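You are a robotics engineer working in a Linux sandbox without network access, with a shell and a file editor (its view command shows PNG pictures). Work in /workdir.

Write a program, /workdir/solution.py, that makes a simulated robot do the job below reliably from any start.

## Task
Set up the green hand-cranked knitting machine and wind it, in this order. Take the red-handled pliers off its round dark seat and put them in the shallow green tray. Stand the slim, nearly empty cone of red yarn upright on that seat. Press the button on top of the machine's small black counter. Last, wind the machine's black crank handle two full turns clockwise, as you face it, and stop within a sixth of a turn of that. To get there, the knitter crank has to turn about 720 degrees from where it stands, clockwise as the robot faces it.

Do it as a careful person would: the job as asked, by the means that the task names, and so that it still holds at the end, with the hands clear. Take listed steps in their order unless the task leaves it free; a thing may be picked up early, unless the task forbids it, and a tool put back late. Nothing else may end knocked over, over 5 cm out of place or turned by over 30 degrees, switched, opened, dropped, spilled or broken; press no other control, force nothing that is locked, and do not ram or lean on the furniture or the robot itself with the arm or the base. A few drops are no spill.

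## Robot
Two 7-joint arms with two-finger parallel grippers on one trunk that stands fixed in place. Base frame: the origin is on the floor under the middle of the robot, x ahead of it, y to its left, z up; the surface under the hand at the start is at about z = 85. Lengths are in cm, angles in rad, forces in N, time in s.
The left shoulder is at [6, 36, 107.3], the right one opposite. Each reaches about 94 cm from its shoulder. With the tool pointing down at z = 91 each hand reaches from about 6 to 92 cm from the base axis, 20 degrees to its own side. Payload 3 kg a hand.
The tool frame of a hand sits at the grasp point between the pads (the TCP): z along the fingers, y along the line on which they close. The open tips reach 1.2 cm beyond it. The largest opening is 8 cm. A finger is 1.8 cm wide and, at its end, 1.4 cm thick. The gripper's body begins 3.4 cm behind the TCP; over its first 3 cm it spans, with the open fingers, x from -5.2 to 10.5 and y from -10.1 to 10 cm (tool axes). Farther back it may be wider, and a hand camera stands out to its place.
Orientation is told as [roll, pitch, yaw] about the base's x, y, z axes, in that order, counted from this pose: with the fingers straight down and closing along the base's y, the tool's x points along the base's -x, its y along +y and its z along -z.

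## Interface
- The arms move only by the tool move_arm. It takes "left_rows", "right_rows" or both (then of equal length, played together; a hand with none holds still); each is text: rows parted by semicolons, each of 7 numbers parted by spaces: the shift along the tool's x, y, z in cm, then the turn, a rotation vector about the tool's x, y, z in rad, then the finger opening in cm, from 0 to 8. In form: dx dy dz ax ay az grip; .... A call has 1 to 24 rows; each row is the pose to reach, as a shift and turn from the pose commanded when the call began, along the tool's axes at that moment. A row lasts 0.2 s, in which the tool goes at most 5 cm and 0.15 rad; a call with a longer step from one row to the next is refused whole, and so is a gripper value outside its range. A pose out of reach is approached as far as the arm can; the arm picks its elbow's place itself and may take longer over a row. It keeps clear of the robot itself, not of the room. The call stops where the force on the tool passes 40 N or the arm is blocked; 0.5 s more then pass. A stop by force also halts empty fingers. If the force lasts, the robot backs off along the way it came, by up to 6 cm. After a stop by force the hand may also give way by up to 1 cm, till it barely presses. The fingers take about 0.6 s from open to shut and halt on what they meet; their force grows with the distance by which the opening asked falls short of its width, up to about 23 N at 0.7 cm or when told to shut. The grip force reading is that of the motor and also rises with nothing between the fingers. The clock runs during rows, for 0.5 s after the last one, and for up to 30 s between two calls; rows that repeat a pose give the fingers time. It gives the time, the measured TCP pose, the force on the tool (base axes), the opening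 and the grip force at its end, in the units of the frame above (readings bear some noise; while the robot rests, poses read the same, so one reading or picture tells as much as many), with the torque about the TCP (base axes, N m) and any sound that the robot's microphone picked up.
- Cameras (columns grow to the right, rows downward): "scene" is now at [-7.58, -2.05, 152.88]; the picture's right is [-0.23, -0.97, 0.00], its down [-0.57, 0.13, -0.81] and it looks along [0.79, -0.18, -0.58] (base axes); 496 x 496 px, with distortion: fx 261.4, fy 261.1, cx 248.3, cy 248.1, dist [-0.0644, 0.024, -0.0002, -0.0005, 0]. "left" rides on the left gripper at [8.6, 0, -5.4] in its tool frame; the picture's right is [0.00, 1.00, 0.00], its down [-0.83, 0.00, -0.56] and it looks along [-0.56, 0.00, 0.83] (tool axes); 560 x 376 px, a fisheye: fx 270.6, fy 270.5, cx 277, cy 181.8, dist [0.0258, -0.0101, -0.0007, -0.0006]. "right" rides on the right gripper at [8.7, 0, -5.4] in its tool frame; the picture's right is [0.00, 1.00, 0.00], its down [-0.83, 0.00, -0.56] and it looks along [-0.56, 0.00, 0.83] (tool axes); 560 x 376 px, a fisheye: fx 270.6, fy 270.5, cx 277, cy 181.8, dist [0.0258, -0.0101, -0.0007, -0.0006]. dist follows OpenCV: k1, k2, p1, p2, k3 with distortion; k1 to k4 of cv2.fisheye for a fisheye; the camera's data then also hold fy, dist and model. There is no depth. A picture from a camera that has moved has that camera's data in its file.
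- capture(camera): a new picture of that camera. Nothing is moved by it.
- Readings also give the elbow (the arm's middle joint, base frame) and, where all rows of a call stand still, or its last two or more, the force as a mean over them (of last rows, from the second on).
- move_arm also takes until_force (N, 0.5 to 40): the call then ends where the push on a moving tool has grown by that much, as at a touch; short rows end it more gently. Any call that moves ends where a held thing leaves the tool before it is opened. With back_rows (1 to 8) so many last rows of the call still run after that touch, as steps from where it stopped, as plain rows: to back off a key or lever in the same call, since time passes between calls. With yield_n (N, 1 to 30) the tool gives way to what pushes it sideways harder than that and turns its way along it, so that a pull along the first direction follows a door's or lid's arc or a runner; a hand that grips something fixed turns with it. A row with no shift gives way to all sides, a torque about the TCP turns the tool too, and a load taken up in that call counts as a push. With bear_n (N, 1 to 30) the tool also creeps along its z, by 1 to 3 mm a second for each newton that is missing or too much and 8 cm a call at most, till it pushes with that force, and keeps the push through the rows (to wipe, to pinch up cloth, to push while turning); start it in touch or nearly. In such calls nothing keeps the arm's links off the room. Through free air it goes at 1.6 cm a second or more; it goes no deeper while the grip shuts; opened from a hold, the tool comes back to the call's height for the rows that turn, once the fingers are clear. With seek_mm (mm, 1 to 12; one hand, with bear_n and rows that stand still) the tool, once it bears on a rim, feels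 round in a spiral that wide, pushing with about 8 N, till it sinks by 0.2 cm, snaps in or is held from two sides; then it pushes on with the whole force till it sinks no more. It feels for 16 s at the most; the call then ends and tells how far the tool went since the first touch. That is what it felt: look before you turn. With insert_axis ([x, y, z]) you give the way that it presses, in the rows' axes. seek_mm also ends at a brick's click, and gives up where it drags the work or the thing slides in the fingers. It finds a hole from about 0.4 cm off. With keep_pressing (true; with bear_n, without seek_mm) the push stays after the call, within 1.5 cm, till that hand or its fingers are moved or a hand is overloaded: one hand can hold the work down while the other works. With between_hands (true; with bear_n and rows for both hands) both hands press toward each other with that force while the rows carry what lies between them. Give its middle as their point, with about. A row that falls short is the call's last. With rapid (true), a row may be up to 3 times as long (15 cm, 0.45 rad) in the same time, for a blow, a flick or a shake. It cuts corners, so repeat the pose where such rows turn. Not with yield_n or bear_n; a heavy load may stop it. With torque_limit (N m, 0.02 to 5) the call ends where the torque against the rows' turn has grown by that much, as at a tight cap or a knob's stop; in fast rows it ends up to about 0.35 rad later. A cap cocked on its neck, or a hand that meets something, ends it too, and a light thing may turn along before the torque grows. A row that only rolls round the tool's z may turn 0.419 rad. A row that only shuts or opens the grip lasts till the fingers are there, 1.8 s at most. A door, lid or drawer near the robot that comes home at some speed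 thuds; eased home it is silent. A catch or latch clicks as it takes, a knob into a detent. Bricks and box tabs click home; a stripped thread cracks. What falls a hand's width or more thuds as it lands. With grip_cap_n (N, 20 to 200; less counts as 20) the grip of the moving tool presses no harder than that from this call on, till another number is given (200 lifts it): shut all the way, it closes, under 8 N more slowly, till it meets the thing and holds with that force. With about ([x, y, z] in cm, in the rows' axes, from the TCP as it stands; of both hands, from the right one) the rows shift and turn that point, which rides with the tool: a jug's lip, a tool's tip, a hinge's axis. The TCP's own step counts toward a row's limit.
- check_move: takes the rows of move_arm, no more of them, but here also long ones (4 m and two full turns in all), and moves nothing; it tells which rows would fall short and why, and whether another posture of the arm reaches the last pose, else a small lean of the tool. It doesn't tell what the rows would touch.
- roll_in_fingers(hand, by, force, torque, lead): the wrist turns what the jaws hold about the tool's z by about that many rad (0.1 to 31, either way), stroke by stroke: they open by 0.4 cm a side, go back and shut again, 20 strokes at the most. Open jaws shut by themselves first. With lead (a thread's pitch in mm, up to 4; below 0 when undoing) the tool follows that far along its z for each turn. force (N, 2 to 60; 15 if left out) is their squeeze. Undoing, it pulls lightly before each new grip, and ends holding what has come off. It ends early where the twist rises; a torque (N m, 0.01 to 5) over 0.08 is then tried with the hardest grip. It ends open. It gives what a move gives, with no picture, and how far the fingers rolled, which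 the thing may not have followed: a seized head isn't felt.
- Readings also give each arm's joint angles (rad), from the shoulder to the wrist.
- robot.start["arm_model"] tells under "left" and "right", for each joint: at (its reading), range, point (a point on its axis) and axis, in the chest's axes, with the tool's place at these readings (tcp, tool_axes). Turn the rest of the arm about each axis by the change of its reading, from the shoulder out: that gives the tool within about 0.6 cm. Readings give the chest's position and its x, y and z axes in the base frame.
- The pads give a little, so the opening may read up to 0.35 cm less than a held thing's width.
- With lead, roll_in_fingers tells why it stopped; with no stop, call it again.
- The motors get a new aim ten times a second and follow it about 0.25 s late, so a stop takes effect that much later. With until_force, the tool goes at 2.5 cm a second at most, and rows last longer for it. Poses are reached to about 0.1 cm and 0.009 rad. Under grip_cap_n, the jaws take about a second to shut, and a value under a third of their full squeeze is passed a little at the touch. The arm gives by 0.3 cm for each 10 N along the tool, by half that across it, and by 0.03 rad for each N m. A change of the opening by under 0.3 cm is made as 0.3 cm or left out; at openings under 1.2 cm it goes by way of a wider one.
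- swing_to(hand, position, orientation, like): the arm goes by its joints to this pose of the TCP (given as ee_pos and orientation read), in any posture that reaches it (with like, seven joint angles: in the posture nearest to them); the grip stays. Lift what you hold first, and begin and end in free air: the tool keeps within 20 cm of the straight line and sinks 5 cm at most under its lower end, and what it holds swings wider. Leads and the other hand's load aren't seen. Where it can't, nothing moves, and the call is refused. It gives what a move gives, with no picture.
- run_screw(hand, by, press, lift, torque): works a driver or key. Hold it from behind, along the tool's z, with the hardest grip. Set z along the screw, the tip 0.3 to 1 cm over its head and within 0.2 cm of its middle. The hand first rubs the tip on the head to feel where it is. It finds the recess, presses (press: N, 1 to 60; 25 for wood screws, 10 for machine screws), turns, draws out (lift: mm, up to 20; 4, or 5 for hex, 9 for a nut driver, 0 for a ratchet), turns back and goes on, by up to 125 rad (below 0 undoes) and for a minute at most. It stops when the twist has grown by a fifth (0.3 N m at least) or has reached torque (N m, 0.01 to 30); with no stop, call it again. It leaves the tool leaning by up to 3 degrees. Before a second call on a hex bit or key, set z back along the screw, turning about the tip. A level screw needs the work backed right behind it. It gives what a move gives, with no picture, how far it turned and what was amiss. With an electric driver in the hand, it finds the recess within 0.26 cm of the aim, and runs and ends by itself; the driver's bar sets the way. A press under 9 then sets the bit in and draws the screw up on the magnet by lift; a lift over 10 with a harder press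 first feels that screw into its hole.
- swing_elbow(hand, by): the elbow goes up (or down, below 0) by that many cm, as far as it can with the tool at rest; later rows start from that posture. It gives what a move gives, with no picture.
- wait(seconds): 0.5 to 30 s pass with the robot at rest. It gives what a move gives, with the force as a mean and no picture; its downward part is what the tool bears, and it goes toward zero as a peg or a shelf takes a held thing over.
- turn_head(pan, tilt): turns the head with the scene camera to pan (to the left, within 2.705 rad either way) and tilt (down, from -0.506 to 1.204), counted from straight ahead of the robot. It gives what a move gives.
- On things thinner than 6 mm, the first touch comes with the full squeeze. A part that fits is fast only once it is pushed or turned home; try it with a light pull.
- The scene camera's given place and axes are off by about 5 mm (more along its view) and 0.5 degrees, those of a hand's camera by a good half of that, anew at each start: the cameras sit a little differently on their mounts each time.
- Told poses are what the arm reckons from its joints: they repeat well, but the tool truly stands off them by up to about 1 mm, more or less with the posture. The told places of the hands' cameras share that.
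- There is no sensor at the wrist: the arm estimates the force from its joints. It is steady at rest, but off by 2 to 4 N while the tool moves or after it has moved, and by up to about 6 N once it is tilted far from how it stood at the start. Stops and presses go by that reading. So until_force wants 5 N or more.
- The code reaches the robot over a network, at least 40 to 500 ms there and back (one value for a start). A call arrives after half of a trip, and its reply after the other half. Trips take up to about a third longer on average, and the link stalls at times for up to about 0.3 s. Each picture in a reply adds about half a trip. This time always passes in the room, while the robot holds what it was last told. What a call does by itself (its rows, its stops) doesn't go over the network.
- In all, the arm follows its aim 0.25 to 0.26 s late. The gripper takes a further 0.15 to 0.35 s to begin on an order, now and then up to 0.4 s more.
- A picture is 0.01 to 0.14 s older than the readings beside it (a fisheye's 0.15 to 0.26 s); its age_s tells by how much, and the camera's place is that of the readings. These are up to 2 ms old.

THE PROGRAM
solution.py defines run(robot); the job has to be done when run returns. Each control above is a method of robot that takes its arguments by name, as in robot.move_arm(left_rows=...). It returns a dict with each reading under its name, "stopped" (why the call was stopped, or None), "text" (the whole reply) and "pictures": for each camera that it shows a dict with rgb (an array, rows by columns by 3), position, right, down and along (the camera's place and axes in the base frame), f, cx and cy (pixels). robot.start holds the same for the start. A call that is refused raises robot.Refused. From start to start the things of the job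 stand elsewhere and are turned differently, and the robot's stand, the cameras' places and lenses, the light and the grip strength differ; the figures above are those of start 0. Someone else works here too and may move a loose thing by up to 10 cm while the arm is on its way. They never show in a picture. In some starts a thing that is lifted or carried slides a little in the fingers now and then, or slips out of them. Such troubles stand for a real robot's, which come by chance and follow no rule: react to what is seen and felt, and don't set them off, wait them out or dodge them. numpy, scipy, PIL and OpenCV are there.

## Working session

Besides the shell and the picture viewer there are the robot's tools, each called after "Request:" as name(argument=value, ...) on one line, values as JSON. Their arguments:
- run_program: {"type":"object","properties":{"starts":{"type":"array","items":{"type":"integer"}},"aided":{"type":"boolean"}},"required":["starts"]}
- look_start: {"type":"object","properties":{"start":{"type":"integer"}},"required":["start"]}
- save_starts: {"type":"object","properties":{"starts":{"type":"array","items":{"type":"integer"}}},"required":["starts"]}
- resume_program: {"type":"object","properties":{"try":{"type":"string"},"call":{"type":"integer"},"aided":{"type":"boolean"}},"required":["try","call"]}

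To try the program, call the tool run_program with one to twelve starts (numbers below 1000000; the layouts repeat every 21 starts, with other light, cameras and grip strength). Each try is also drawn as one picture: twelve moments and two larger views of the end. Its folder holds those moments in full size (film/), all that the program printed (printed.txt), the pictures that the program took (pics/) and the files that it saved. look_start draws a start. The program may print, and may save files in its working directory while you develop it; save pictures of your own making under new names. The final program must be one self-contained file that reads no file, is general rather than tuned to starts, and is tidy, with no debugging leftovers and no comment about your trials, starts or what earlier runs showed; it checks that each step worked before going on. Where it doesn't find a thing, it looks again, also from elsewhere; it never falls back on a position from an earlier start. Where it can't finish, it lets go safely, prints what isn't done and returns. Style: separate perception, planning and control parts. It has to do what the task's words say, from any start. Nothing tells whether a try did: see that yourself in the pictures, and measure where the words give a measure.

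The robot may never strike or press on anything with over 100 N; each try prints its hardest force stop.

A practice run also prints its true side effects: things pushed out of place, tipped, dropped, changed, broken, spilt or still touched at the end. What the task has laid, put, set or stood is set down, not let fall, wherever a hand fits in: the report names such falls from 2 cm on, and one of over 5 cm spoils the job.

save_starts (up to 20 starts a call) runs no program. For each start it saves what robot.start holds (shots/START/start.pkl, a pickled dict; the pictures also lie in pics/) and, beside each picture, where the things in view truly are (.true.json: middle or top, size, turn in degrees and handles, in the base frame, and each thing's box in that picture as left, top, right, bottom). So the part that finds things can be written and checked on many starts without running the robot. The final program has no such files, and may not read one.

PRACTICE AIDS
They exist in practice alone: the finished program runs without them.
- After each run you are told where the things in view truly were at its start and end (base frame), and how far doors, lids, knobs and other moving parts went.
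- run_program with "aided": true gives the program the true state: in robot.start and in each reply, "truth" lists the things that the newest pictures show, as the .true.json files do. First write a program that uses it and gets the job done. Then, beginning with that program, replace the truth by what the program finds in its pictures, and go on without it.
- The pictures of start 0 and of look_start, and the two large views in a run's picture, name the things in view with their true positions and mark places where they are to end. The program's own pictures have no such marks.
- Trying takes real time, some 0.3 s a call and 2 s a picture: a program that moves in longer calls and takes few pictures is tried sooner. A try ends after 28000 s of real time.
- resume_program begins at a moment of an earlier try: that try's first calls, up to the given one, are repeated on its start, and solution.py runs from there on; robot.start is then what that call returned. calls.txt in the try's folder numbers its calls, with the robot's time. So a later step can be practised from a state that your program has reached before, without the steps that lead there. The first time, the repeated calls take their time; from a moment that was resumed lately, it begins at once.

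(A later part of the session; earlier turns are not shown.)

```bash
cd /workdir && cat src/e_job.py
```

```text
# =============================================================================
# The job
# =============================================================================

class Lookout:
    """Keeps the scene up to date, and moves head and hands to where they can see."""
    HEAD_AIMS = ((0.0, 0.72), (0.5, 0.72), (-0.5, 0.72), (0.0, 0.5), (0.0, 0.95))
    # Places in the machine's axes from which the hands' cameras cover the bench.
    SEARCH_SPOTS = ((-5, 0, 2), (-32, 22, 0), (-32, -8, 0), (-32, -38, 0), (0, 24, 0))

    def __init__(self, body, mover, scene):
        self.body, self.mover, self.scene = body, mover, scene
        self.forget_pliers()

    def forget_pliers(self):
        """The pliers may have moved: earlier pictures of them no longer count."""
        self.sightings, self.pliers_known = [], False

    def spot(self, name, view):
        """Look for the tray, cone or pliers in a picture; note its pose and tell whether that is now known."""
        scene = self.scene
        if name == "pliers":
            return self.spot_pliers(view)
        if name == "tray":
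            pose = scene.tray and find_tray(view, scene.tray) or find_tray(view)
        else:
            pose = find_cone(view, scene.machine, scene.cone)
        if pose:
            setattr(scene, name, pose)
        return pose is not None

    def spot_pliers(self, view):
        """Where the pliers may be propped up on something, it takes pictures from two places to know them."""
        scene = self.scene
        found = self.pliers_known and track_pliers(view, scene.pliers, scene.spread, scene.cone)
        if not found:
            found = find_pliers(view, scene.machine, scene.tray, scene.cone, scene.pliers)
            if found is None:
                return False
            others = [other for other in self.sightings if other.agrees(found)]
            self.sightings = others + [found] * (view.tool is not None)
            self.pliers_known = view.tool is not None and surely_level(view, found, scene.machine, scene.tray)
            others = sorted((other for other in others if other.parallax(found) > 0.2), key=found.parallax)
            if others and view.tool is not None and not self.pliers_known:
                found = fit_leaning_pliers([found, *others[-2:]], scene.machine, scene.tray)
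                self.pliers_known = found.convinces(0.52)
        scene.pliers, scene.spread = found.pose, found.spread
        return self.pliers_known

    def overviews(self):
        for pan, tilt in self.HEAD_AIMS:
            yield self.body.look_round(pan, tilt)

    def close_views(self, point, count=3, distance=28):
        """Pictures of a point by the hands' cameras, each from another place."""
        options = [(cost, hand, posture) for hand in HANDS
                   for cost, posture in self.mover.planner(hand).viewpoints(point, distance)]
        visited = []
        for _, hand, posture in sorted(options, key=lambda option: option[0]):
            eye = self.body.arms[hand].tool(posture)(CAMERA_PLACE)
            if len(visited) < count and all(np.linalg.norm(eye - place) > 8 for place in visited):
                visited.append(eye)
                if self.mover.go(hand, posture):
                    yield self.body.look(hand)

    def survey(self):
        """Find everything that the job needs, first from the head, then the machine from close by."""
        scene = self.scene
        for view in self.overviews():
            scene.machine = scene.machine or find_machine(view)
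            if scene.machine and all([getattr(scene, name) or self.spot(name, view) for name in ("cone", "tray")]):
                scene.crank = find_crank(view, scene.machine) or 0.0
                break
        if scene.machine is None:
            raise Unfinished("the knitting machine is not to be seen")
        self.search("cone")
        self.search("tray")
        for view in self.close_views(scene.machine((-3, -3, 2)), 4):
            if self.refine_machine(view):
                self.spot("pliers", view)
                break
        else:
            raise Unfinished("the machine's seat cannot be made out from close by")
        if not self.pliers_known:
            self.search("pliers")

    def refine_machine(self, view):
        scene = self.scene
        machine = refine_machine(view, scene.machine, cone_cover(scene.cone) + pliers_cover(scene.pliers))
        scene.machine = machine or scene.machine
        return machine is not None

    def tray_unmoved(self, view):
        """Whether a picture, even of a part of the tray only, agrees with its noted pose."""
        noted = self.scene.tray
        tray = find_tray(view, noted)
        return tray is not None and tray.distance(noted) < 2.0 and tray.angle(noted) < 0.12

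    def inspect(self, name):
        """Look from close by at the place where a thing was last."""
        pose = getattr(self.scene, name)
        point, distance = (pose(8 * Z), 30) if name == "cone" else (pose.p + 2 * Z, 28)
        return any(self.spot(name, view) for view in self.close_views(point, 3, distance))

    def search(self, name):
        """Find a thing: where it was last, then from the head, then all over the bench."""
        if getattr(self.scene, name) and self.inspect(name):
            return
        for hand in HANDS:
            self.mover.park(hand)
        sweep = (view for spot in self.SEARCH_SPOTS for view in self.close_views(self.scene.machine(spot), 1, 36))
        for view in itertools.chain(self.overviews(), sweep):
            before = getattr(self.scene, name)
            self.spot(name, view)
            if getattr(self.scene, name) is not before and self.inspect(name):
                return
        raise Unfinished(f"the {name} cannot be found")

    def crank(self, view, near):
        """Note the crank's angle, in the turn that is nearest to a given one; tell whether it was seen."""
        angle = find_crank(view, self.scene.machine)
        if angle is not None:
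            self.scene.crank = near + wrap(angle - near)
        return angle is not None


class Job:
    """The steps of the job. Each one checks its outcome, tries again, and raises Unfinished at last."""
    ATTEMPTS = 20
    WINDING = 4 * np.pi
    EMPTY = 0.6  # shut fingers that read less than this hold nothing

    def __init__(self, robot):
        self.scene, self.body = Scene(), Body(robot)
        self.mover = Mover(self.body, self.scene)
        self.lookout = Lookout(self.body, self.mover, self.scene)
        self.fallen = False  # whether the thing being moved was last let fall, not set down

    def steps(self):
        return [("look over the bench", self.prepare),
                ("put the pliers in the tray", lambda: self.bring(PLIERS)),
                ("stand the cone on the seat", lambda: self.bring(CONE)),
                ("press the counter's button", self.press_button),
                ("wind the crank two turns", self.wind),
                ("check that everything is still in place", self.check)]

    def prepare(self):
        self.mover.fold_arms()
        self.lookout.survey()

    # ---- pliers and cone

    def bring(self, cargo):
        """Set a thing down in its place, and see that it is there. One that falls into place is set down anew."""
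        self.fallen = False
        for attempt in range(self.ATTEMPTS):
            plan = self.plan_for(cargo, attempt)
            if plan is None:
                self.scene.snags = ()
            landed = plan is not None and self.handle(cargo, *plan)
            self.review(cargo, plan and plan[0], landed)
            if cargo.arrived(self.scene) and not (self.fallen and plan and attempt < self.ATTEMPTS - 1):
                return
        raise Unfinished(f"the {cargo.name} could not be put in place")

    def plan_for(self, cargo, attempt):
        """How to carry a thing to its place; where it offers no steady grip, it is first shifted elsewhere."""
        plan = self.mover.best_plan(lambda planner: planner.transfer(cargo), attempt)
        steady = plan is not None and not plan[2].sag
        if cargo.arrived(self.scene):
            return plan if steady else None
        if plan is None or (not steady and cargo.better_shifted(self.scene, attempt)):
            plan = self.mover.best_plan(lambda planner: planner.shift(cargo), attempt) or plan
        return plan or self.mover.best_plan(lambda planner: planner.transfer(cargo, spare=-0.4), attempt)

    def review(self, cargo, hand, landed):
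        """See where a thing is after a go at it; where that is not as expected, look more closely."""
        lookout, scene = self.lookout, self.scene
        view = hand and self.body.look(hand)
        seen = view and lookout.spot(cargo.name, view) and landed == cargo.arrived(scene)
        if cargo is PLIERS and scene.pliers.distance(scene.tray) < 24:
            if not (seen and landed and lookout.tray_unmoved(view)):
                lookout.search("tray")
        if not seen:
            lookout.search(cargo.name)

    def handle(self, cargo, hand, posture, grip, way=None):
        """Take a thing and carry it, or shift it along a given way; tells whether it was set down in its place."""
        body, landed = self.body, False
        body.set_fingers(hand, OPEN)
        if not self.mover.go(hand, posture):
            return False
        if self.grasp(hand, cargo, grip):
            if way or self.holds(hand, grip):
                if way:
                    self.tow(hand, [body.tool(hand) * pose for pose in way])
                else:
                    landed, grip = self.carry(hand, cargo, grip)
                self.fallen = body.held_width(hand) < self.EMPTY
                rest = self.resting_under(hand, grip) * grip.hold
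                if not (landed or self.fallen) and body.tool(hand).p[2] > rest.p[2] + 1:
                    body.lower(hand, rest)
            setattr(self.scene, cargo.name, self.resting_under(hand, grip))
        self.let_go(hand, cargo, grip)
        return landed and not self.fallen

    def grasp(self, hand, cargo, grip):
        """Come at a thing in stages, looking at each, and shut the fingers; False if it is not as planned."""
        body = self.body
        tool = getattr(self.scene, cargo.name) * grip.reach
        for stage in range(2):
            body.reach(hand, cargo.stations(tool)[stage])
            view = body.look(hand)
            if stage and cargo is PLIERS and not view.shows(self.scene.pliers(PLIERS.HANDLES)):
                break
            if not self.lookout.spot(cargo.name, view):
                return False
            expected, tool = tool, getattr(self.scene, cargo.name) * grip.reach
            if tool.distance(expected) > 2.0 or tool.angle(expected) > 0.2:
                return False
        self.lookout.forget_pliers()
        body.set_fingers(hand, grip.opening)
        near = tool.backed(1.0)
        body.follow(hand, line(body.tool(hand), near, 0.5) + line(near, tool, 0.2), until_force=7)
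        if body.tool(hand).distance(tool) > cargo.leeway:
            if cargo is PLIERS:
                tips = np.array([(0, side * (grip.opening / 2 + 0.7), FINGER_REACH + 0.4, 0.4) for side in (1, -1)])
                self.scene.snags += (along([body.tool(hand)], tips)[0],)
            return False
        self.scene.snags = ()
        if grip.rakes:
            return True
        body.close_on(hand, grip.width)
        return body.held_width(hand) > self.EMPTY

    def holds(self, hand, grip):
        width = self.body.held_width(hand)
        return width > self.EMPTY and abs(width - grip.width) < 1.2

    def tow(self, hand, path):
        """Take a pinched thing along a path; go on if it only rolls onto its narrow side between the fingers."""
        body = self.body
        width = body.gap(hand)
        if not body.follow(hand, path) and self.EMPTY < body.held_width(hand) < width - 0.5:
            body.follow(hand, path[np.argmin([pose.distance(body.tool(hand)) for pose in path]):])

    def carry(self, hand, cargo, grip):
        """Take what the hand holds to its place and set it down; gives whether it got there, and the grip."""
        body = self.body
        for attempt in range(6):
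            planner = self.mover.planner(hand, attempt)
            legs = planner.delivery(cargo, grip, body.tool(hand))
            if legs is None:
                if not self.hoist(hand, cargo, grip, planner):
                    break
            elif cargo is PLIERS:
                if not (body.follow(hand, legs[0]) and body.follow(hand, legs[1]) and self.holds(hand, grip)):
                    break
                if self.land_pliers(hand, grip, legs[2][-1]):
                    return True, grip
                if not (self.holds(hand, grip) and self.sight_tray(hand)):
                    break
            else:
                across, grip = self.convey_cone(hand, grip, *legs[:2])
                if not self.holds(hand, grip):
                    break
                if across:
                    body.lower(hand, legs[2][-1])
                    return True, grip
        return False, grip

    def land_pliers(self, hand, grip, tool):
        """Lower the pliers into the tray, if that is where it was; tells whether they got down to its floor."""
        if not self.lookout.tray_unmoved(self.body.look(hand)):
            return False
        self.body.lower(hand, tool)
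        return self.body.tool(hand).p[2] < tool.p[2] + 1.3 + grip.sag / 2

    def sight_tray(self, hand):
        """Find the tray anew from higher up, with the pliers in hand; tells whether it was seen."""
        for height in (17, 25):
            self.mover.rise(hand, max(BENCH_Z + height - self.body.tool(hand).p[2], 0))
            if self.lookout.spot("tray", self.body.look(hand)):
                return True
        return any(self.lookout.spot("tray", view) for view in self.lookout.overviews())

    def convey_cone(self, hand, grip, up, across):
        """Carry the cone in short stretches, for as long as it stays put between the fingers.

        Gives whether it went all the way, and the grip as it is now.
        """
        body = self.body
        width = body.held_width(hand)
        for stretch in [up] + [across[i:i + 4] for i in range(0, len(across), 4)]:
            went = body.follow(hand, stretch)
            if body.held_width(hand) < self.EMPTY:
                return False, grip
            view = body.look(hand)
            assumed = view.tool * grip.hold.inverse()
            cone = find_held_cone(view, assumed) or assumed.backed((width - view.gap) / CONE_TAPER)
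            if not went or cone.distance(assumed) > 1.2:
                return False, replace(grip, hold=cone.inverse() * view.tool)
        return True, grip

    def hoist(self, hand, cargo, grip, planner):
        """Swing a thing to over its place, where the arm cannot go there on a level path."""
        landings = planner.landings(cargo, grip, self.body.tool(hand))
        if not landings:
            return False
        self.mover.rise(hand, 10)
        return (self.holds(hand, grip) and self.mover.travel(hand, landings[0][2], grip.load, (cargo.name,))
                and self.holds(hand, grip))

    def resting_under(self, hand, grip):
        """The pose that the thing in hand has once it is lowered straight onto what is under it."""
        pose = self.body.tool(hand) * grip.hold.inverse()
        spheres = carried(grip.shape, pose.p, pose.R)
        level = surface_under(pose.p, self.scene.machine, self.scene.tray)
        return pose.moved((level - (spheres[:, 2] - spheres[:, 3]).min()) * Z)

    def let_go(self, hand, cargo, grip):
        """Open and withdraw; fingers that have lost the thing withdraw first, so as not to stir it."""
        body = self.body
        if body.opening[hand] == 0 and body.gap(hand) > self.EMPTY:
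            body.set_fingers(hand, grip.release)
        way_out = cargo.approach(body.tool(hand))[-2::-1]
        if self.mover.planner(hand).room(cargo.name).clearance(along(way_out, HAND_SPHERES)).min() > 0:
            body.follow(hand, way_out)
        else:
            self.mover.rise(hand, 10)
        body.set_fingers(hand, OPEN)

    # ---- button

    def press_button(self):
        body, planned = self.body, self.scene.machine(BUTTON)
        for attempt in range(4):
            plan = self.mover.best_plan(lambda planner: planner.press(planned), attempt)
            if plan is None:
                continue
            hand, posture, tool = plan
            body.set_fingers(hand, OPEN)
            if not self.mover.go(hand, posture):
                continue
            body.reach(hand, tool.moved(9 * Z))
            button = find_button(body.look(hand), self.scene.machine)
            if button is not None:
                tool = tool.moved((button - planned) / 2)
            body.set_fingers(hand, 0.0)
            body.reach(hand, tool.moved(0.6 * Z), 1.5, until_force=8)
            clicked = body.push_down(hand, 1.8, 30)
            body.reach(hand, tool.moved(9 * Z))
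            if clicked:
                return
        raise Unfinished("the button did not click")

    # ---- crank

    def wind(self):
        body, scene, goal = self.body, self.scene, None
        for attempt in range(self.ATTEMPTS):
            remaining = self.WINDING if goal is None else goal - scene.crank
            for span in remaining / np.array([1, 2, 4]):
                if plan := self.mover.best_plan(lambda planner: planner.winding(scene.crank, span), attempt):
                    break
            else:
                continue
            hand, posture, fork = plan
            body.set_fingers(hand, Fork.GAP)
            if not self.mover.go(hand, posture):
                continue
            expected = scene.crank
            body.reach(hand, fork.waiting(expected))
            if not self.lookout.crank(body.look(hand), expected):
                continue
            if goal is None:
                goal = scene.crank + self.WINDING
            if abs(scene.crank - expected) < 0.3:
                self.turn_crank(hand, fork, goal if span == remaining else scene.crank + span)
            if goal - scene.crank < 0.35:
                return
        raise Unfinished("the crank could not be wound all the way")

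    def turn_crank(self, hand, fork, stop):
        """Wind toward an angle, stroke by stroke, for as long as the handle is seen to come along."""
        body, scene = self.body, self.scene
        if body.follow(hand, fork.entry(scene.crank), until_force=8):
            for start, end in fork.strokes(scene.crank, stop):
                if body.follow(hand, fork.reset(body.tool(hand), start, end)):
                    body.follow(hand, fork.stroke(start, end))
                scene.crank = (start + end) / 2
                if not self.lookout.crank(body.look(hand), scene.crank) or abs(scene.crank - end) > 0.3:
                    break
        body.follow(hand, fork.exit(body.tool(hand)))
        self.lookout.crank(body.look(hand), scene.crank)

    # ---- the end

    def check(self):
        """Look the bench over once more, and put back what has left its place."""
        for cargo in (PLIERS, CONE):
            self.clear_hands()
            put = getattr(self.scene, cargo.name)
            view = self.body.look_round(bearing(put.p), 0.72)
            self.lookout.spot(cargo.name, view)
            if getattr(self.scene, cargo.name).distance(put) > 4:
                self.lookout.search(cargo.name)
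                if not cargo.arrived(self.scene):
                    self.bring(cargo)

    def clear_hands(self):
        """Set down whatever a hand still holds, and park both arms."""
        body = self.body
        for hand in HANDS:
            if body.opening[hand] == 0 and body.gap(hand) > self.EMPTY:
                tool = body.tool(hand)
                body.lower(hand, tool.moved((BENCH_Z + 2 - tool.p[2]) * Z))
                body.set_fingers(hand, OPEN)
                self.mover.rise(hand, 12)
            self.mover.park(hand)


def run(robot):
    job = Job(robot)
    steps = job.steps()
    for number, (_, step) in enumerate(steps):
        try:
            step()
        except (Unfinished, robot.Refused) as reason:
            print(f"Stopped: {reason}. Not done: " + "; ".join(name for name, _ in steps[number:]) + ".")
            break
    if job.scene.machine is not None:
        job.clear_hands()
```

```bash
cd /workdir && sed -n 305,590p src/c_plan.py
```

```text
            point, skew = pliers(site * X), share * most_skew
            if abs(wrap(pliers.yaw + skew + half_turn - bearing(point - shoulder))) < (1.3 if pitch else np.pi / 2):
                level = max(point[2] - PLIERS_RISE - 0.6 * propped, surface_under(point, scene.machine, scene.tray))
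                axes = turn(2, pliers.yaw + skew + half_turn) @ turn(0, roll) @ aimed(0, pitch, over)
                pinch = resting(axes, point, level, opening)
                pinched = Pose(point, turn(2, skew) @ pliers.R) * Pose(-site * X)
                _, y, _, radius = self.section(site, 1, 0.0)
                width, sag = 2 * (abs(y) + radius), 6.0 * (propped and site < PLIERS_HEAD[0][0])
                yield (site_cost + 1.5 * share ** 2 + pitch + 100 * roll ** 2,
                       Grip(pliers.inverse() * pinch, pinched.inverse() * pinch,
                            opening, min(opening, width + 1.5 if propped else 6.2), width, shape, sag))
        if not propped and np.hypot(*(pliers.p - shoulder)[:2]) > 82:
            yield from self.rakes(scene, shoulder)

    def rakes(self, scene, shoulder):
        """The shut fingertips hooked behind the nearer handle, for pliers that lie crosswise and barely in reach."""
        pliers, shape = scene.pliers, self.shape(scene.spread)
        side = np.sign(pliers.local(shoulder)[1])
        across = -side * pliers.R[:, 1]
        for site, bite, skew, pitch in itertools.product(
                (-2.0, -3.5, -5.0), (1.2, 0.9, 0.6, 0.3), (0, -0.2, 0.2, -0.4, 0.4), np.radians(np.arange(25, 56, 5))):
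            *handle, radius = self.section(site, side, scene.spread)
            on_handle = Pose(pliers(handle) + 1.1 * abs(skew) * across, aimed(bearing(across) + skew, pitch, True))
            rake = pliers.inverse() * on_handle * Pose((radius + 1.5, 0, bite - FINGER_REACH))
            yield 2.3 - 0.1 * site - bite + pitch / 2 + abs(skew), Grip(rake, rake, 0.0, 0.0, 0.0, shape)

    def righting(self, scene):
        """Level lengthwise, and rolled back as far as the hand may lean, so that they settle on the same face."""
        pliers = scene.pliers
        roll = np.arctan2(pliers.R[2, 1], pliers.R[2, 2])
        return turn(2, pliers.yaw) @ turn(0, roll - np.clip(roll, -0.35, 0.35)) @ pliers.R.T

    def hardship(self, pose, scene, shoulder, room):
        remoteness = max(np.hypot(*(pose.p - shoulder)[:2]) - 62, 0)
        askew = abs(wrap(2 * (bearing(pose.p - shoulder) - pose.yaw))) / 2
        balance = scene.machine.local(pose(X))[:2]
        astride_seat = max(2.5 - abs(np.hypot(*balance) - SEAT_RADIUS), 0)
        astride_plate = max(3.5 - abs(max(*(PLATE[0][:2] - balance), *(balance - PLATE[1][:2]))), 0)
        crowding = max(2 - room.clearance(carried(self.ELBOW_ROOM, pose.p, turn(2, pose.yaw))), 0)
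        if self.propped(scene):
            ground = carried(self.FOOTPRINT, np.append(pose.p[:2], room.floor), turn(2, pose.yaw))
            crowding += 10 * np.maximum(3 - room.clearance(ground[:, None]), 0).mean()
        return 0.3 * remoteness + 3 * askew * min(remoteness / 5, 1) + astride_seat + 1.5 * (astride_plate + crowding)

    def goals(self, scene, grip):
        """On the tray's floor; the more room round them, the cheaper."""
        tips = along([grip.hold], finger_spheres(grip.release))[0]
        height = TRAY_FLOOR + max(PLIERS_RISE, 0.2 - (tips[:, 2] - tips[:, 3]).min())
        for yaw, half_turn in itertools.product(np.radians([0, -18, 18, -27, 27]), (0, np.pi)):
            spheres = carried(grip.shape, np.zeros(3), turn(2, yaw + half_turn))
            low, high = (spheres[:, :2] - spheres[:, 3:]).min(0), (spheres[:, :2] + spheres[:, 3:]).max(0)
            spare = (TRAY_INNER - (high - low) / 2).min()
            if spare > 0.4:
                yield 4 * (1.3 - spare), scene.tray * Pose.flat(*(-(low + high) / 2), height, yaw + half_turn)

    def arrived(self, scene):
        """Within the tray's walls, under its rim, and with neither end caught up on a wall."""
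        in_tray = scene.tray.local(scene.pliers(self.shape(scene.spread)[:, :3]))
        return (np.abs(in_tray) < (*np.add(TRAY_INNER, 0.4), TRAY_RIM - 0.8)).all() and abs(scene.pliers.R[2, 0]) < 0.08


class Cone(Cargo):
    name, heights, leeway = "cone", (2.0, 4.0, 8.0, 14.0), 1.1
    # The tool's tilt from the cone's axis, and how far below the top it can grip at that tilt.
    SITES = ((1.45, 5.0), (1.3, 4.0), (1.1, 2.9), (0.85, 2.1), (1.66, 5.0))
    # Where it can be pinched to shift it: height, the tool's tilts, whether the camera is toward its top.
    PINCHES = ((0.1, (1.9, 2.1, 2.3, 2.5), True), (15.8, (0.45, 0.65, 0.85, 1.1, 1.45), False),
               (15.8, (1.1, 1.45, 1.75, 1.95), True))
    SHAPE = np.vstack([(0, 0, z, cone_radius(z) - 0.1) for z in (4, 6.5, 9, 11.5, 13.5)]
                      + [np.column_stack([rings([(z, r)], count=10), np.full(10, s)])
                         for z, r, s in ((0.8, 2.9, 0.8), (14.8, 1.8, 0.8), (16.9, 1.35, 0.5))])

    def stations(self, tool):
        sideways = np.hypot(*tool.R[:2, 2]) ** 2
        return [tool.backed(back).moved(up * sideways * Z) for back, up in ((10.0, 10.0), (6.5, 1.5))]

    def pulls(self, scene):
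        return 11, 6

    @staticmethod
    def headings(cone):
        """The sides of the cone from which the hand may come; a fallen one has its upper side at zero."""
        if upright(cone):
            return np.arange(0, 6.2, np.pi / 8)
        return 0, -0.12, 0.12, -0.25, 0.25, -0.4, 0.4, -0.55, 0.55, -0.9, 0.9

    def grips(self, scene):
        """On the upper yarn, as deep as the hand allows."""
        short, cameras, openings = (0.0, [True], [OPEN]) if upright(scene.cone) else (0.4, [True, False], [OPEN, 7.0])
        for (tilt, depth), heading, over, opening in itertools.product(
                self.SITES, self.headings(scene.cone), cameras, openings):
            tool = Pose((CONE_HEIGHT - depth) * Z, aimed(heading, tilt, over)).backed(short)
            yield (0.6 * (5 - depth) + 2 * max(tilt - 1.5, 0) + 3 * (not over),
                   Grip(tool, tool, opening, OPEN, 2 * cone_radius(CONE_HEIGHT - max(depth, 2.6)), self.SHAPE))

    def pinches(self, scene, shoulder):
        """At either end."""
        for height, tilts, over in self.PINCHES:
            for tilt, heading in itertools.product(tilts, self.headings(scene.cone)):
                tool = Pose(height * Z, aimed(heading, tilt, over))
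                yield (abs(tool.R[0, 1]) + 0.5 * abs(tilt - np.pi / 2),
                       Grip(tool, tool, OPEN, OPEN, 2 * cone_radius(height), self.SHAPE))

    def hardship(self, pose, scene, shoulder, room):
        site = pose((CONE_HEIGHT - 5) * Z)
        remoteness = max(np.hypot(*(site - shoulder)[:2]) - 62, 0)
        crowding = max(16 - room.clearance(np.array([(*site[:2], room.floor + h, 0) for h in (17, 25)])), 0)
        by_counter = max(10 - np.hypot(*(site - scene.machine(BUTTON))[:2]), 0)
        return 0.3 * remoteness + 0.6 * crowding + 0.6 * by_counter

    def goals(self, scene, grip):
        for yaw in np.arange(0, 6.2, np.pi / 12):
            yield 0.0, scene.machine * Pose.flat(0, 0, SEAT_TOP, yaw)

    def arrived(self, scene):
        return upright(scene.cone) and np.hypot(*scene.machine.local(scene.cone.p)[:2]) < 2.2


PLIERS, CONE = Pliers(), Cone()


class Room:
    """Everything that one arm has to keep clear of, as boxes, upright drums, rods and spheres."""

    def __init__(self, scene, other_arm, without=()):
        m = scene.machine
        self.floor = m.p[2]
        self.boxes = [(m, *PLATE), (m, *GEARBOX), (m, *BOARD), (m, *WINDER),
                      (m, np.array(COUNTER[0]) - 0.2, np.array(COUNTER[1]) + 0.2),
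                      (m, (22, -80, 0), (60, 200, 10)),  # the bench's back rail
                      (m, (-45, NEIGHBOUR_Y + 4, 0), (60, 200, 26)), (m, (-18, NEIGHBOUR_Y, 0), (60, 200, 60))]
        self.drums = [(m((*HEAD_AXIS, 0)), *drum) for drum in HEAD_DRUMS] + [(m.p, 0, SEAT_TOP, SEAT_RADIUS)]
        self.rods = [(m(a), m(b), 1.5) for a, b in zip(MAST, MAST[1:])] + [(*m(WINDER_CRANK), 2.8)]
        self.bodies = [other_arm, *scene.snags]
        if "button" not in without:
            self.drums.append((m(BUTTON * (1, 1, 0)), 0, BUTTON[2], 1.3))
        if "crank" not in without:
            root = m(handle_point(scene.crank, HANDLE_ROOT))
            self.rods += [(m(handle_point(scene.crank, HANDLE_END + 1)), root, 2.0),
                          (root, m((HANDLE_ROOT, *CRANK_AXIS)), 2.0)]
        if scene.tray is not None:
            (a, b), (c, d) = np.array(TRAY_INNER) - 0.1, np.array(TRAY_OUTER) + 0.2
            self.boxes += [(scene.tray, (*low, 0), (*high, TRAY_RIM)) for low, high in
                           (((a, -d), (c, d)), ((-c, -d), (-a, d)), ((-c, b), (c, d)), ((-c, -d), (c, -b)))]
        for name, shape in (("pliers", PLIERS.shape(scene.spread)), ("cone", CONE.SHAPE)):
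            if (pose := getattr(scene, name)) and name not in without:
                self.bodies.append(carried(shape, pose.p, pose.R))

    def clearance(self, spheres):
        """The smallest gap between each set of spheres and the room."""
        shape, points = spheres.shape[:-1], spheres[..., :3].reshape(-1, 3)
        gap = points[:, 2] - self.floor

        def outside(*excess):
            return np.sqrt(sum(np.maximum(e, 0) ** 2 for e in excess)) + np.minimum(np.maximum.reduce(excess), 0)

        for pose, low, high in self.boxes:
            local = pose.local(points)
            gap = np.minimum(gap, outside(*np.maximum(low - local, local - high).T))
        for foot, low, high, radius in self.drums:
            x, y, z = (points - foot).T
            gap = np.minimum(gap, outside(np.hypot(x, y) - radius, np.maximum(low - z, z - high)))
        for a, b, radius in self.rods:
            t = np.clip((points - a) @ (b - a) / ((b - a) @ (b - a)), 0, 1)
            gap = np.minimum(gap, np.linalg.norm(points - a - t[:, None] * (b - a), axis=1) - radius)
        for body in self.bodies:
            near = (np.abs(points - body[:, :3].mean(0)) < np.ptp(body[:, :3], axis=0) + 16).all(1)
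            if near.any():
                gap[near] = np.minimum(gap[near], (cdist(points[near], body[:, :3]) - body[:, 3]).min(1))
        return (gap.reshape(shape) - spheres[..., 3]).min(-1)


class Planner:
    """Plans for one arm, from the posture it is in. Later attempts at a step vary their choices."""

    def __init__(self, arm, posture, scene, other_arm, attempt=0):
        self.arm, self.posture, self.scene, self.other_arm = arm, posture, scene, other_arm
        self.random, self.variety = np.random.default_rng(attempt), 0.3 * (attempt % 10)

    def room(self, *without):
        return Room(self.scene, self.other_arm, without)

    def outward(self, point):
        return bearing(point - self.arm.shoulder)

    def self_clearance(self, q):
        """Gap between the wrist or hand and the robot's own arm base, upper arm and head post."""
        links = self.arm.links(q)
        ends = carried(np.array([(0, 0, -4, 11), (0, 0, -22, 10)]), *links[-1])
        base = np.hypot(*np.moveaxis(ends[..., :2] - self.arm.shoulder[:2], -1, 0))
        base = np.hypot(base, np.maximum(ends[..., 2] - self.arm.shoulder[2], 0)) - 12
        upper = np.linalg.norm(ends[..., :3] - (links[2][0] + 16 * links[2][1][..., 2])[..., None, :], axis=-1) - 9
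        limbs = self.arm.spheres(q, HAND_SPHERES[-12:])
        post = np.hypot(limbs[..., 0] + 8, limbs[..., 1]) - limbs[..., 3] - 10
        return np.minimum((np.minimum(base, upper) - ends[..., 3]).min(-1), post.min(-1))

    def best_start(self, room, path, starts=None, least_gap=2.0):
        """Cost and posture in which to begin a path so that the arm can follow it freely, or None."""
        if starts is None:
            starts = self.arm.postures(path[0])
            if not len(starts) or not len(self.arm.postures(path[-1])):
                return None
            starts = starts[room.clearance(self.arm.spheres(starts)) > 2]
            starts = starts[np.argsort(self.posture_cost(starts))[:60]]
            starts = starts[::max(1, len(starts) // 20)]
        if not len(starts):
            return None
        trail, good = self.arm.follow(starts, path)
        if not good.any():
            return None
        trail = trail[::-2][::-1, good]
        gap = np.minimum(room.clearance(self.arm.spheres(trail)), self.self_clearance(trail) + least_gap).min(0)
        cost = (self.posture_cost(starts[good]) + 0.3 * np.maximum(7 - gap, 0)
                + 4 * np.maximum(0.4 - self.arm.slack(trail).min(0), 0) + self.variety * self.random.random())
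        cost[gap < least_gap] = np.inf
        return (cost.min(), starts[good][cost.argmin()]) if np.isfinite(cost.min()) else None

    def can_follow(self, path, *without):
        """Whether the arm gets along a path from its present posture."""
        return self.best_start(self.room(*without), path, self.posture[None], 1.0) is not None

    def posture_cost(self, q):
        """Low for postures near the present one with the elbow up."""
        elbow = self.arm.links(q)[3][0][..., 2] - self.arm.shoulder[2]
        return (0.25 * np.abs(q - self.posture) @ JOINT_COST + 0.03 * np.maximum(15 - elbow, 0)
                + 0.3 * np.maximum(np.abs(q[..., [0, 2, 4]]) - 1.3, 0).sum(-1))

    def hand_fits(self, room, path, gap, body=0.3, fingers=0.05):
        return (room.clearance(along(path, HAND_SPHERES)).min() > body
                and room.clearance(along(path, finger_spheres(gap))).min() > fingers)

    def withdrawn(self, q, inward, up):
        """A posture with its hand drawn toward the shoulder and lifted, if the arm can do that."""
        tool = self.arm.tool(q)
        way = up * Z - inward * turn(2, self.outward(tool.p)) @ X
        trail, good = self.arm.follow(q[None], line(tool, tool.moved(way), 4.0))
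        return trail[-1, 0] if good[0] else q

    def swing(self, goal, gap, load=None, without=()):
        """Postures that lead to a goal by straight joint moves through free air, or None."""
        room, start = self.room(*without), self.posture
        extra = np.vstack([HAND_SPHERES, finger_spheres(gap)] + ([] if load is None else [load]))

        def margin(q):
            hand = self.arm.links(q)[-1][0]
            in_bounds = np.minimum(hand - WORK_SPACE[0], WORK_SPACE[1] - hand).min(-1)
            gaps = room.clearance(self.arm.spheres(q, extra)), self.self_clearance(q) + 4, in_bounds
            return np.minimum.reduce(gaps)

        ends = np.array([start, goal])
        wanted = 3.5 - 2 * self.variety
        at_ends = np.minimum(margin(ends) - 0.7, wanted)

        def free(a, b):
            q = np.linspace(a, b, int(np.abs(b - a).max() / 0.04) + 2)
            away = np.abs(q[:, None] - ends).max(-1)
            return (margin(q) > np.minimum((at_ends + 6 * away).min(1), wanted)).all()

        if free(start, goal):
            return [goal]
        options = []
        for inward, up in ((8, 10), (18, 18)):
            near = [self.withdrawn(q, inward, up) for q in ends]
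            far = [self.withdrawn(q, 8, 14) for q in near]
            options += [near[1:], near[:1], near, [far[1], near[1]], [near[0], far[0]]]
        for count, spread in ((1, 0.2), (1, 0.5), (2, 0.3), (2, 0.8)):
            batch = []
            for _ in range(60):
                shares = np.sort(self.random.random(count))[:, None]
                vias = start + shares * (goal - start) + self.random.normal(0, spread, (count, 7))
                vias[:, 1] -= self.random.random(count) * 0.9 * np.sign(vias[:, 1] + 0.8)
                batch.append(list(np.clip(vias, self.arm.low + 0.15, self.arm.high - 0.15)))
            options += sorted(batch, key=lambda v: (np.abs(np.diff([start, *v, goal], axis=0)) @ JOINT_COST).sum())
        for vias in options:
            stops = [start, *vias, goal]
            if (margin(np.array(stops))[1:-1] > wanted).all() and all(free(a, b) for a, b in zip(stops, stops[1:])):
                return stops[1:]
        return None

    def viewpoints(self, target, distance):
        """(cost, posture) pairs from which the hand's camera has a free view of a point, best first."""
        room, found = self.room(), []
        for side, slant, over in itertools.product((0, -0.6, 0.6, -1.3, 1.3), (0.2, 0.45, 0.7, 0.95), (True, False)):
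            sight = turn(2, self.outward(target) + side) @ turn(1, -slant) @ -Z
            axes = aimed(self.outward(target) + side, slant + (0.72 if over else -0.72), over)
            eye = target - distance * sight
```

```bash
cd /workdir && cat src/d_control.py && cat dev/dbg.py && cat dev/y.py && cat dev/ed.py && cat build.sh && ls dev && ls | head -50
```

```text
# =============================================================================
# Control: readings, pictures and elementary moves
# =============================================================================

class Unfinished(Exception):
    """A step that cannot be done."""


class Body:
    """The robot, with its latest readings."""
    MOST_ROWS = 24

    def __init__(self, robot):
        self.robot, self.state = robot, robot.start
        self.arms = {hand: Arm(hand, robot.start["arm_model"][hand], robot.start["chest position"])
                     for hand in HANDS}
        self.opening = {hand: float(np.clip(round(self.gap(hand), 1), 0, OPEN)) for hand in HANDS}

    def tool(self, hand):
        axes = Rotation.from_euler("xyz", self.state[hand + "_orientation"]).as_matrix()
        return Pose(self.state[hand + "_ee_pos"], axes @ FINGERS_DOWN)

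    def posture(self, hand):
        return np.array(self.state[hand + "_joint angles"])

    def gap(self, hand):
        return self.state[hand + "_finger_gap"]

    def force(self, hand):
        return np.array(self.state[hand + "_wrist_force"])

    def held_width(self, hand):
        """The width of what the shut fingers hold, once they press on it; about zero if they are empty."""
        for _ in range(3):
            if self.state[hand + "_finger_force"] < 8:
                self.state = self.robot.wait(seconds=0.6)
        return self.gap(hand)

    def look(self, hand):
        return View(self.robot.capture(camera=hand)["pictures"][hand], self.tool(hand), self.gap(hand))

    def look_round(self, pan, tilt):
        self.state = self.robot.turn_head(pan=float(pan), tilt=float(tilt))
        return View(self.robot.capture(camera="scene")["pictures"]["scene"])

    def follow(self, hand, path, **options):
        """Move the tool through poses, one a row; tells whether nothing stopped it."""
        path = list(path)
        while path:
            origin = self.tool(hand)
            path = line(origin, path[0], 4.5, 0.14) + path[1:]
            poses, path = path[:self.MOST_ROWS], path[self.MOST_ROWS:]
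            rows = [(*origin.local(pose.p), *rotvec(origin.R.T @ pose.R), self.opening[hand]) for pose in poses]
            if not self._play(hand, rows, **options):
                return False
        return True

    def reach(self, hand, pose, step=2.0, **options):
        return self.follow(hand, line(self.tool(hand), pose, step), **options)

    def set_fingers(self, hand, opening):
        if opening != self.opening[hand]:
            self.opening[hand] = opening
            self._play(hand, [(0, 0, 0, 0, 0, 0, opening)] * 2)

    def close_on(self, hand, width):
        """Shut the fingers on a thing of about this width, slowly, so that it can settle between them."""
        openings = np.arange(self.opening[hand], width - 0.4, -0.35)
        self._play(hand, [(0, 0, 0, 0, 0, 0, opening) for opening in openings])
        self.set_fingers(hand, 0.0)

    def lower(self, hand, pose):
        """Bring what the hand holds down to a pose or a little beyond, till it rests on something."""
        self.reach(hand, pose.moved(0.8 * Z), 1.0, until_force=7)
        lowest, height = pose.moved(-1.5 * Z), np.inf
        while lowest.p[2] + 0.2 < self.tool(hand).p[2] < height - 0.15:
            height = self.tool(hand).p[2]
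            self.reach(hand, lowest, 0.2, until_force=5)

    def push_down(self, hand, depth, most_force):
        """Press down in small steps, to the stop after a click; tells whether there was a click."""
        rest, clicked = self.force(hand), False
        step = (*self.tool(hand).R.T @ (-0.2 * Z), 0, 0, 0, self.opening[hand])
        for _ in range(round(depth / 0.2)):
            self._play(hand, [step])
            clicked |= "click" in str(self.state.get("heard"))
            if self.force(hand)[2] - rest[2] > (10 if clicked else most_force):
                break
        return clicked

    def _play(self, hand, rows, **options):
        text = "; ".join(" ".join(f"{value:.4f}" for value in row) for row in rows)
        self.state = self.robot.move_arm(**{hand + "_rows": text}, **options)
        return not self.state["stopped"]

    def swing(self, hand, postures):
        """Go by the joints through postures, in short hops; tells whether the arm got there."""
        for goal in postures:
            start = self.posture(hand)
            hops = int(np.abs(goal - start)[:6].max() / 0.9) + 1
            for share in np.arange(1, hops + 1) / hops:
                posture = start + share * (goal - start)
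                tool = self.arms[hand].tool(posture)
                try:
                    self.state = self.robot.swing_to(
                        hand=hand, position=tool.p.tolist(), like=posture.tolist(),
                        orientation=Rotation.from_matrix(tool.R @ FINGERS_DOWN).as_euler("xyz").tolist())
                except self.robot.Refused:
                    continue
                if self.state["stopped"]:
                    return False
            if self.tool(hand).distance(self.arms[hand].tool(goal)) > 3:
                return False
        return True


class Mover:
    """Takes the arms from place to place; while one works, the other is parked."""

    def __init__(self, body, scene):
        self.body, self.scene = body, scene

    def planner(self, hand, attempt=0):
        other_arm = self.body.arms[OTHER[hand]].spheres(PARKED, HAND_SPHERES)
        return Planner(self.body.arms[hand], self.body.posture(hand), self.scene, other_arm, attempt)

    def best_plan(self, plan_with, attempt):
        """The cheaper of the two arms' plans as (hand, *plan), without its cost; or None."""
        plans = [(plan[0], hand, *plan[1:]) for hand in HANDS if (plan := plan_with(self.planner(hand, attempt)))]
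        return min(plans, key=lambda plan: plan[0])[1:] if plans else None

    def fold_arms(self):
        """Park both arms before anything is known of the bench: first inward, then aside."""
        for hand in HANDS:
            folded = self.body.posture(hand)
            folded[1::2] = PARKED[1::2]
            self.body.swing(hand, [folded, PARKED])

    def park(self, hand):
        return np.abs(self.body.posture(hand) - PARKED).max() < 0.35 or self.travel(hand, PARKED)

    def go(self, hand, posture):
        return self.park(OTHER[hand]) and self.travel(hand, posture)

    def travel(self, hand, posture, load=None, without=()):
        for attempt in range(3):
            stops = self.planner(hand, attempt).swing(posture, self.body.opening[hand], load, without)
            if stops and self.body.swing(hand, stops):
                return True
            self.rise(hand, 6)
        return False

    def rise(self, hand, height):
        """Lift the hand, straight up or up and back, whichever is freer."""
        tool, room = self.body.tool(hand), self.planner(hand).room()
        ways = [line(tool, tool.backed(back).moved(height * Z)) for back in (0, height / 2)]
        self.body.follow(hand, max(ways, key=lambda way: min(room.clearance(along(way, HAND_SPHERES)).min(), 1.0)))


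# ---- development only ----
import time as _time
np.set_printoptions(precision=2, suppress=True, linewidth=200)
import builtins as _b
_log = open('log.txt', 'w'); _TRUE = {}
def print(*a):
    _b.print(*a, file=_log, flush=True)
    t = ' '.join(map(str, a))
    if t.startswith('Stopped') or t.startswith('@'): _b.print(t[:160], end=' | ')
    elif 'REFUSED' in t: _b.print('REFUSED', end=' | ')
    elif 'STOP' in t and 'as much as was asked' not in t: _b.print(t.split()[0], 'LOST' if 'left the tool' in t else t[t.index('STOP'):][:90], end=' | ')
    elif t.split()[0] in ('hoist', 'rise') or (t.split()[0] in ('grasp', 'carry') and 'False' in t): _b.print('!' + t.split()[0], end=' ')
class _Spy:
    def __init__(s, r): s.r, s.start, s.Refused, s.n, s.hand, s.last = r, r.start, r.Refused, 0, 'left', _TRUE
    def __getattr__(s, name):
        f = getattr(s.r, name)
        def call(**kw):
            try: t = f(**kw)
            except s.Refused as e:
                print('   REFUSED', name, str(e)[:200], kw.get('position'), kw.get('like')); raise
            s.n += 1
            h = kw.get('hand') or ('left' if 'left_rows' in kw else 'right' if 'right_rows' in kw else s.hand); s.hand = h
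            if name == 'capture':
                print(f'   #{s.n} capture', kw['camera'])
                for x in t.get('truth', []):
                    if x['name'] in ('pliers', 'nearly empty cone', 'passed sample tray') and 'centre' in x and s.last.get(x['name']) != (v := (x['centre'], x.get('yaw'), x.get('tilt'))):
                        s.last[x['name']] = v; print('      true', x['name'], *v)
            else:
                rows = kw.get(h + '_rows', '')
                print(f"   #{s.n} {name} {h[0]} n={rows.count(';') + 1} t={t['time']} p={t[h + '_ee_pos']} o={t[h + '_orientation']} F={t[h + '_wrist_force']} gap={t[h + '_finger_gap']}/{t[h + '_finger_force']}"
                      + (f" q={np.array(t[h + '_joint angles'])} d={np.abs(np.array(t[h + '_joint angles']) - kw['like']).max():.2f}" if name == 'swing_to' else '')
                      + (f" STOP {t['stopped']}" if t['stopped'] else '')
                      + ''.join(f' {k}={v}' for k, v in t.items() if 'sound' in k or 'heard' in k))
            return t
        return call
_run = run
def run(robot): _run(_Spy(robot))
def _wrap(cls, name, show=lambda s, r: r):
    f = getattr(cls, name)
    def g(*a, **k):
        t = _time.process_time(); r = f(*a, **k)
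        print(f'{name}', *[x if isinstance(x, (str, int, float)) else getattr(x, 'name', '') for x in a[1:]], '->', show(a[0], r), f'({_time.process_time() - t:.1f}s)')
        return r
    setattr(cls, name, g)
def _ps(p): return None if p is None else f'{p.p} rpy {np.degrees(Rotation.from_matrix(p.R).as_euler("xyz")).round()}'
def _cs(c): return f'mid {c(8.7 * Z)} tilt {np.degrees(np.arccos(min(c.R[2, 2], 1))):.0f} to {np.degrees(bearing(c.R[:, 2])):.0f}'
def _gs(x): return f'grip {x.hold.p} op {x.opening:.1f} w {x.width:.1f}' if isinstance(x, Grip) else (x.droop, x.swivel) if isinstance(x, Fork) else type(x).__name__
_spot = Lookout.spot
def _sp(s, name, *a):
    b = getattr(s.scene, name); r = _spot(s, name, *a); p = getattr(s.scene, name)
    print('spot', name, r, None if p is b else _cs(p) if name == 'cone' else _ps(p), f'spread {s.scene.spread:.2f}' if name == 'pliers' else ''); return r
Lookout.spot = _sp
_wrap(Lookout, 'refine_machine', lambda s, r: (r, _ps(s.scene.machine)))
_wrap(Lookout, 'crank', lambda s, r: (r, round(float(np.degrees(s.scene.crank)))))
_wrap(Lookout, 'search')
_wrap(Mover, 'best_plan', lambda s, r: r and (r[0], r[1], [_gs(x) for x in r[2:]]))
for _n in ('grasp', 'hoist', 'let_go', 'press_button', 'wind', 'check', 'land_pliers'): _wrap(Job, _n)
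_wrap(Job, 'convey_cone', lambda s, r: r[0])
_wrap(Job, 'carry', lambda s, r: r[0])
_wrap(Mover, 'rise')
_fb = find_button
def find_button(v, m):
    r = _fb(v, m); print('button', r, m(BUTTON)); return r
_fh = find_held_cone
def find_held_cone(v, g):
    r = _fh(v, g); print('held cone', r and _cs(r), 'assumed', _cs(g)); return r
_wrap(Lookout, 'tray_unmoved')
def run(robot):
    job = Job(_Spy(robot)); scene, body = job.scene, job.body
    h = job.handle
    def handle(cargo, hand, posture, grip, way=None):
        t = scene.pliers * grip.reach
        print('@go', hand[0], 'rake' if grip.rakes else 'shift' if way else 'carry', f'x{grip.hold.p[0]:.1f} sk{np.degrees(grip.hold.angle(grip.reach)):.0f} t{np.degrees(np.arccos(-t.R[2,2])):.0f} r{np.degrees(np.arcsin(t.R[2,1])):.0f} sp{scene.spread:.2f}', _TRUE['pliers'])
        return h(cargo, hand, posture, grip, way)
    job.handle = handle
    job.prepare(); job.bring(PLIERS)
    print('@end', _TRUE['pliers'])
def sub(f,a,b):
    s=open(f).read(); assert s.count(a)==1,(f,s.count(a),a); open(f,'w').write(s.replace(a,b))
def between(f,a,b,new):
    s=open(f).read(); i=s.index(a); j=s.index(b,i) if b else len(s); open(f,'w').write(s[:i]+new+s[j:])
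A,B,C,D,E=['/workdir/src/'+n+'.py' for n in ('a_geometry','b_percept','c_plan','d_control','e_job')]
#!/bin/bash
cd /workdir
python - "$@" <<'P'
import glob,sys
parts=[open(f).read().strip('\n') for f in sorted(glob.glob('src/*.py'))+sys.argv[1:]]
open('solution.py','w').write('\n\n\n'.join(parts)+'\n')
P
python -c "import ast;ast.parse(open('solution.py').read())" && wc -l solution.py
brief.sh
c1.png
c2.png
cal.py
cal2.py
calls.sh
cam.py
cases.py
col.py
crop.py
ctl.py
dbg.py
dims.py
drop_cone.py
drop_pliers.py
e1.py
e2.py
e3.py
ed.py
ev1.py
ev2.py
g1.py
g2.py
gr.py
held.py
kin.py
kin0.py
last.py
lean.py
lean2.py
lib.py
lifts.py
log.sh
lying.py
m_left_0.png
m_left_1.png
m_left_2.png
m_right_0.png
m_right_1.png
m_right_2.png
m_scene_0.png
m_scene_1.png
m_scene_2.png
mont.py
ortho.py
ov1.py
pics.py
pinch.py
pl1.py
pl10.py
pl2.py
pl3.py
pl4.py
pl5.py
pl6.py
pl7.py
pl8.py
pl9.py
pp1.py
re121.py
re39.py
re40.py
re41.py
res.py
rim.py
sheet.py
show.py
story.sh
t1.py
t2.py
t3.py
t4.py
t5.py
tab2.py
tc.py
tile.py
tp.py
tr1.py
x.py
y.py
build.sh
dev
old
pics
runs
shots
solution.py
src
start0
```

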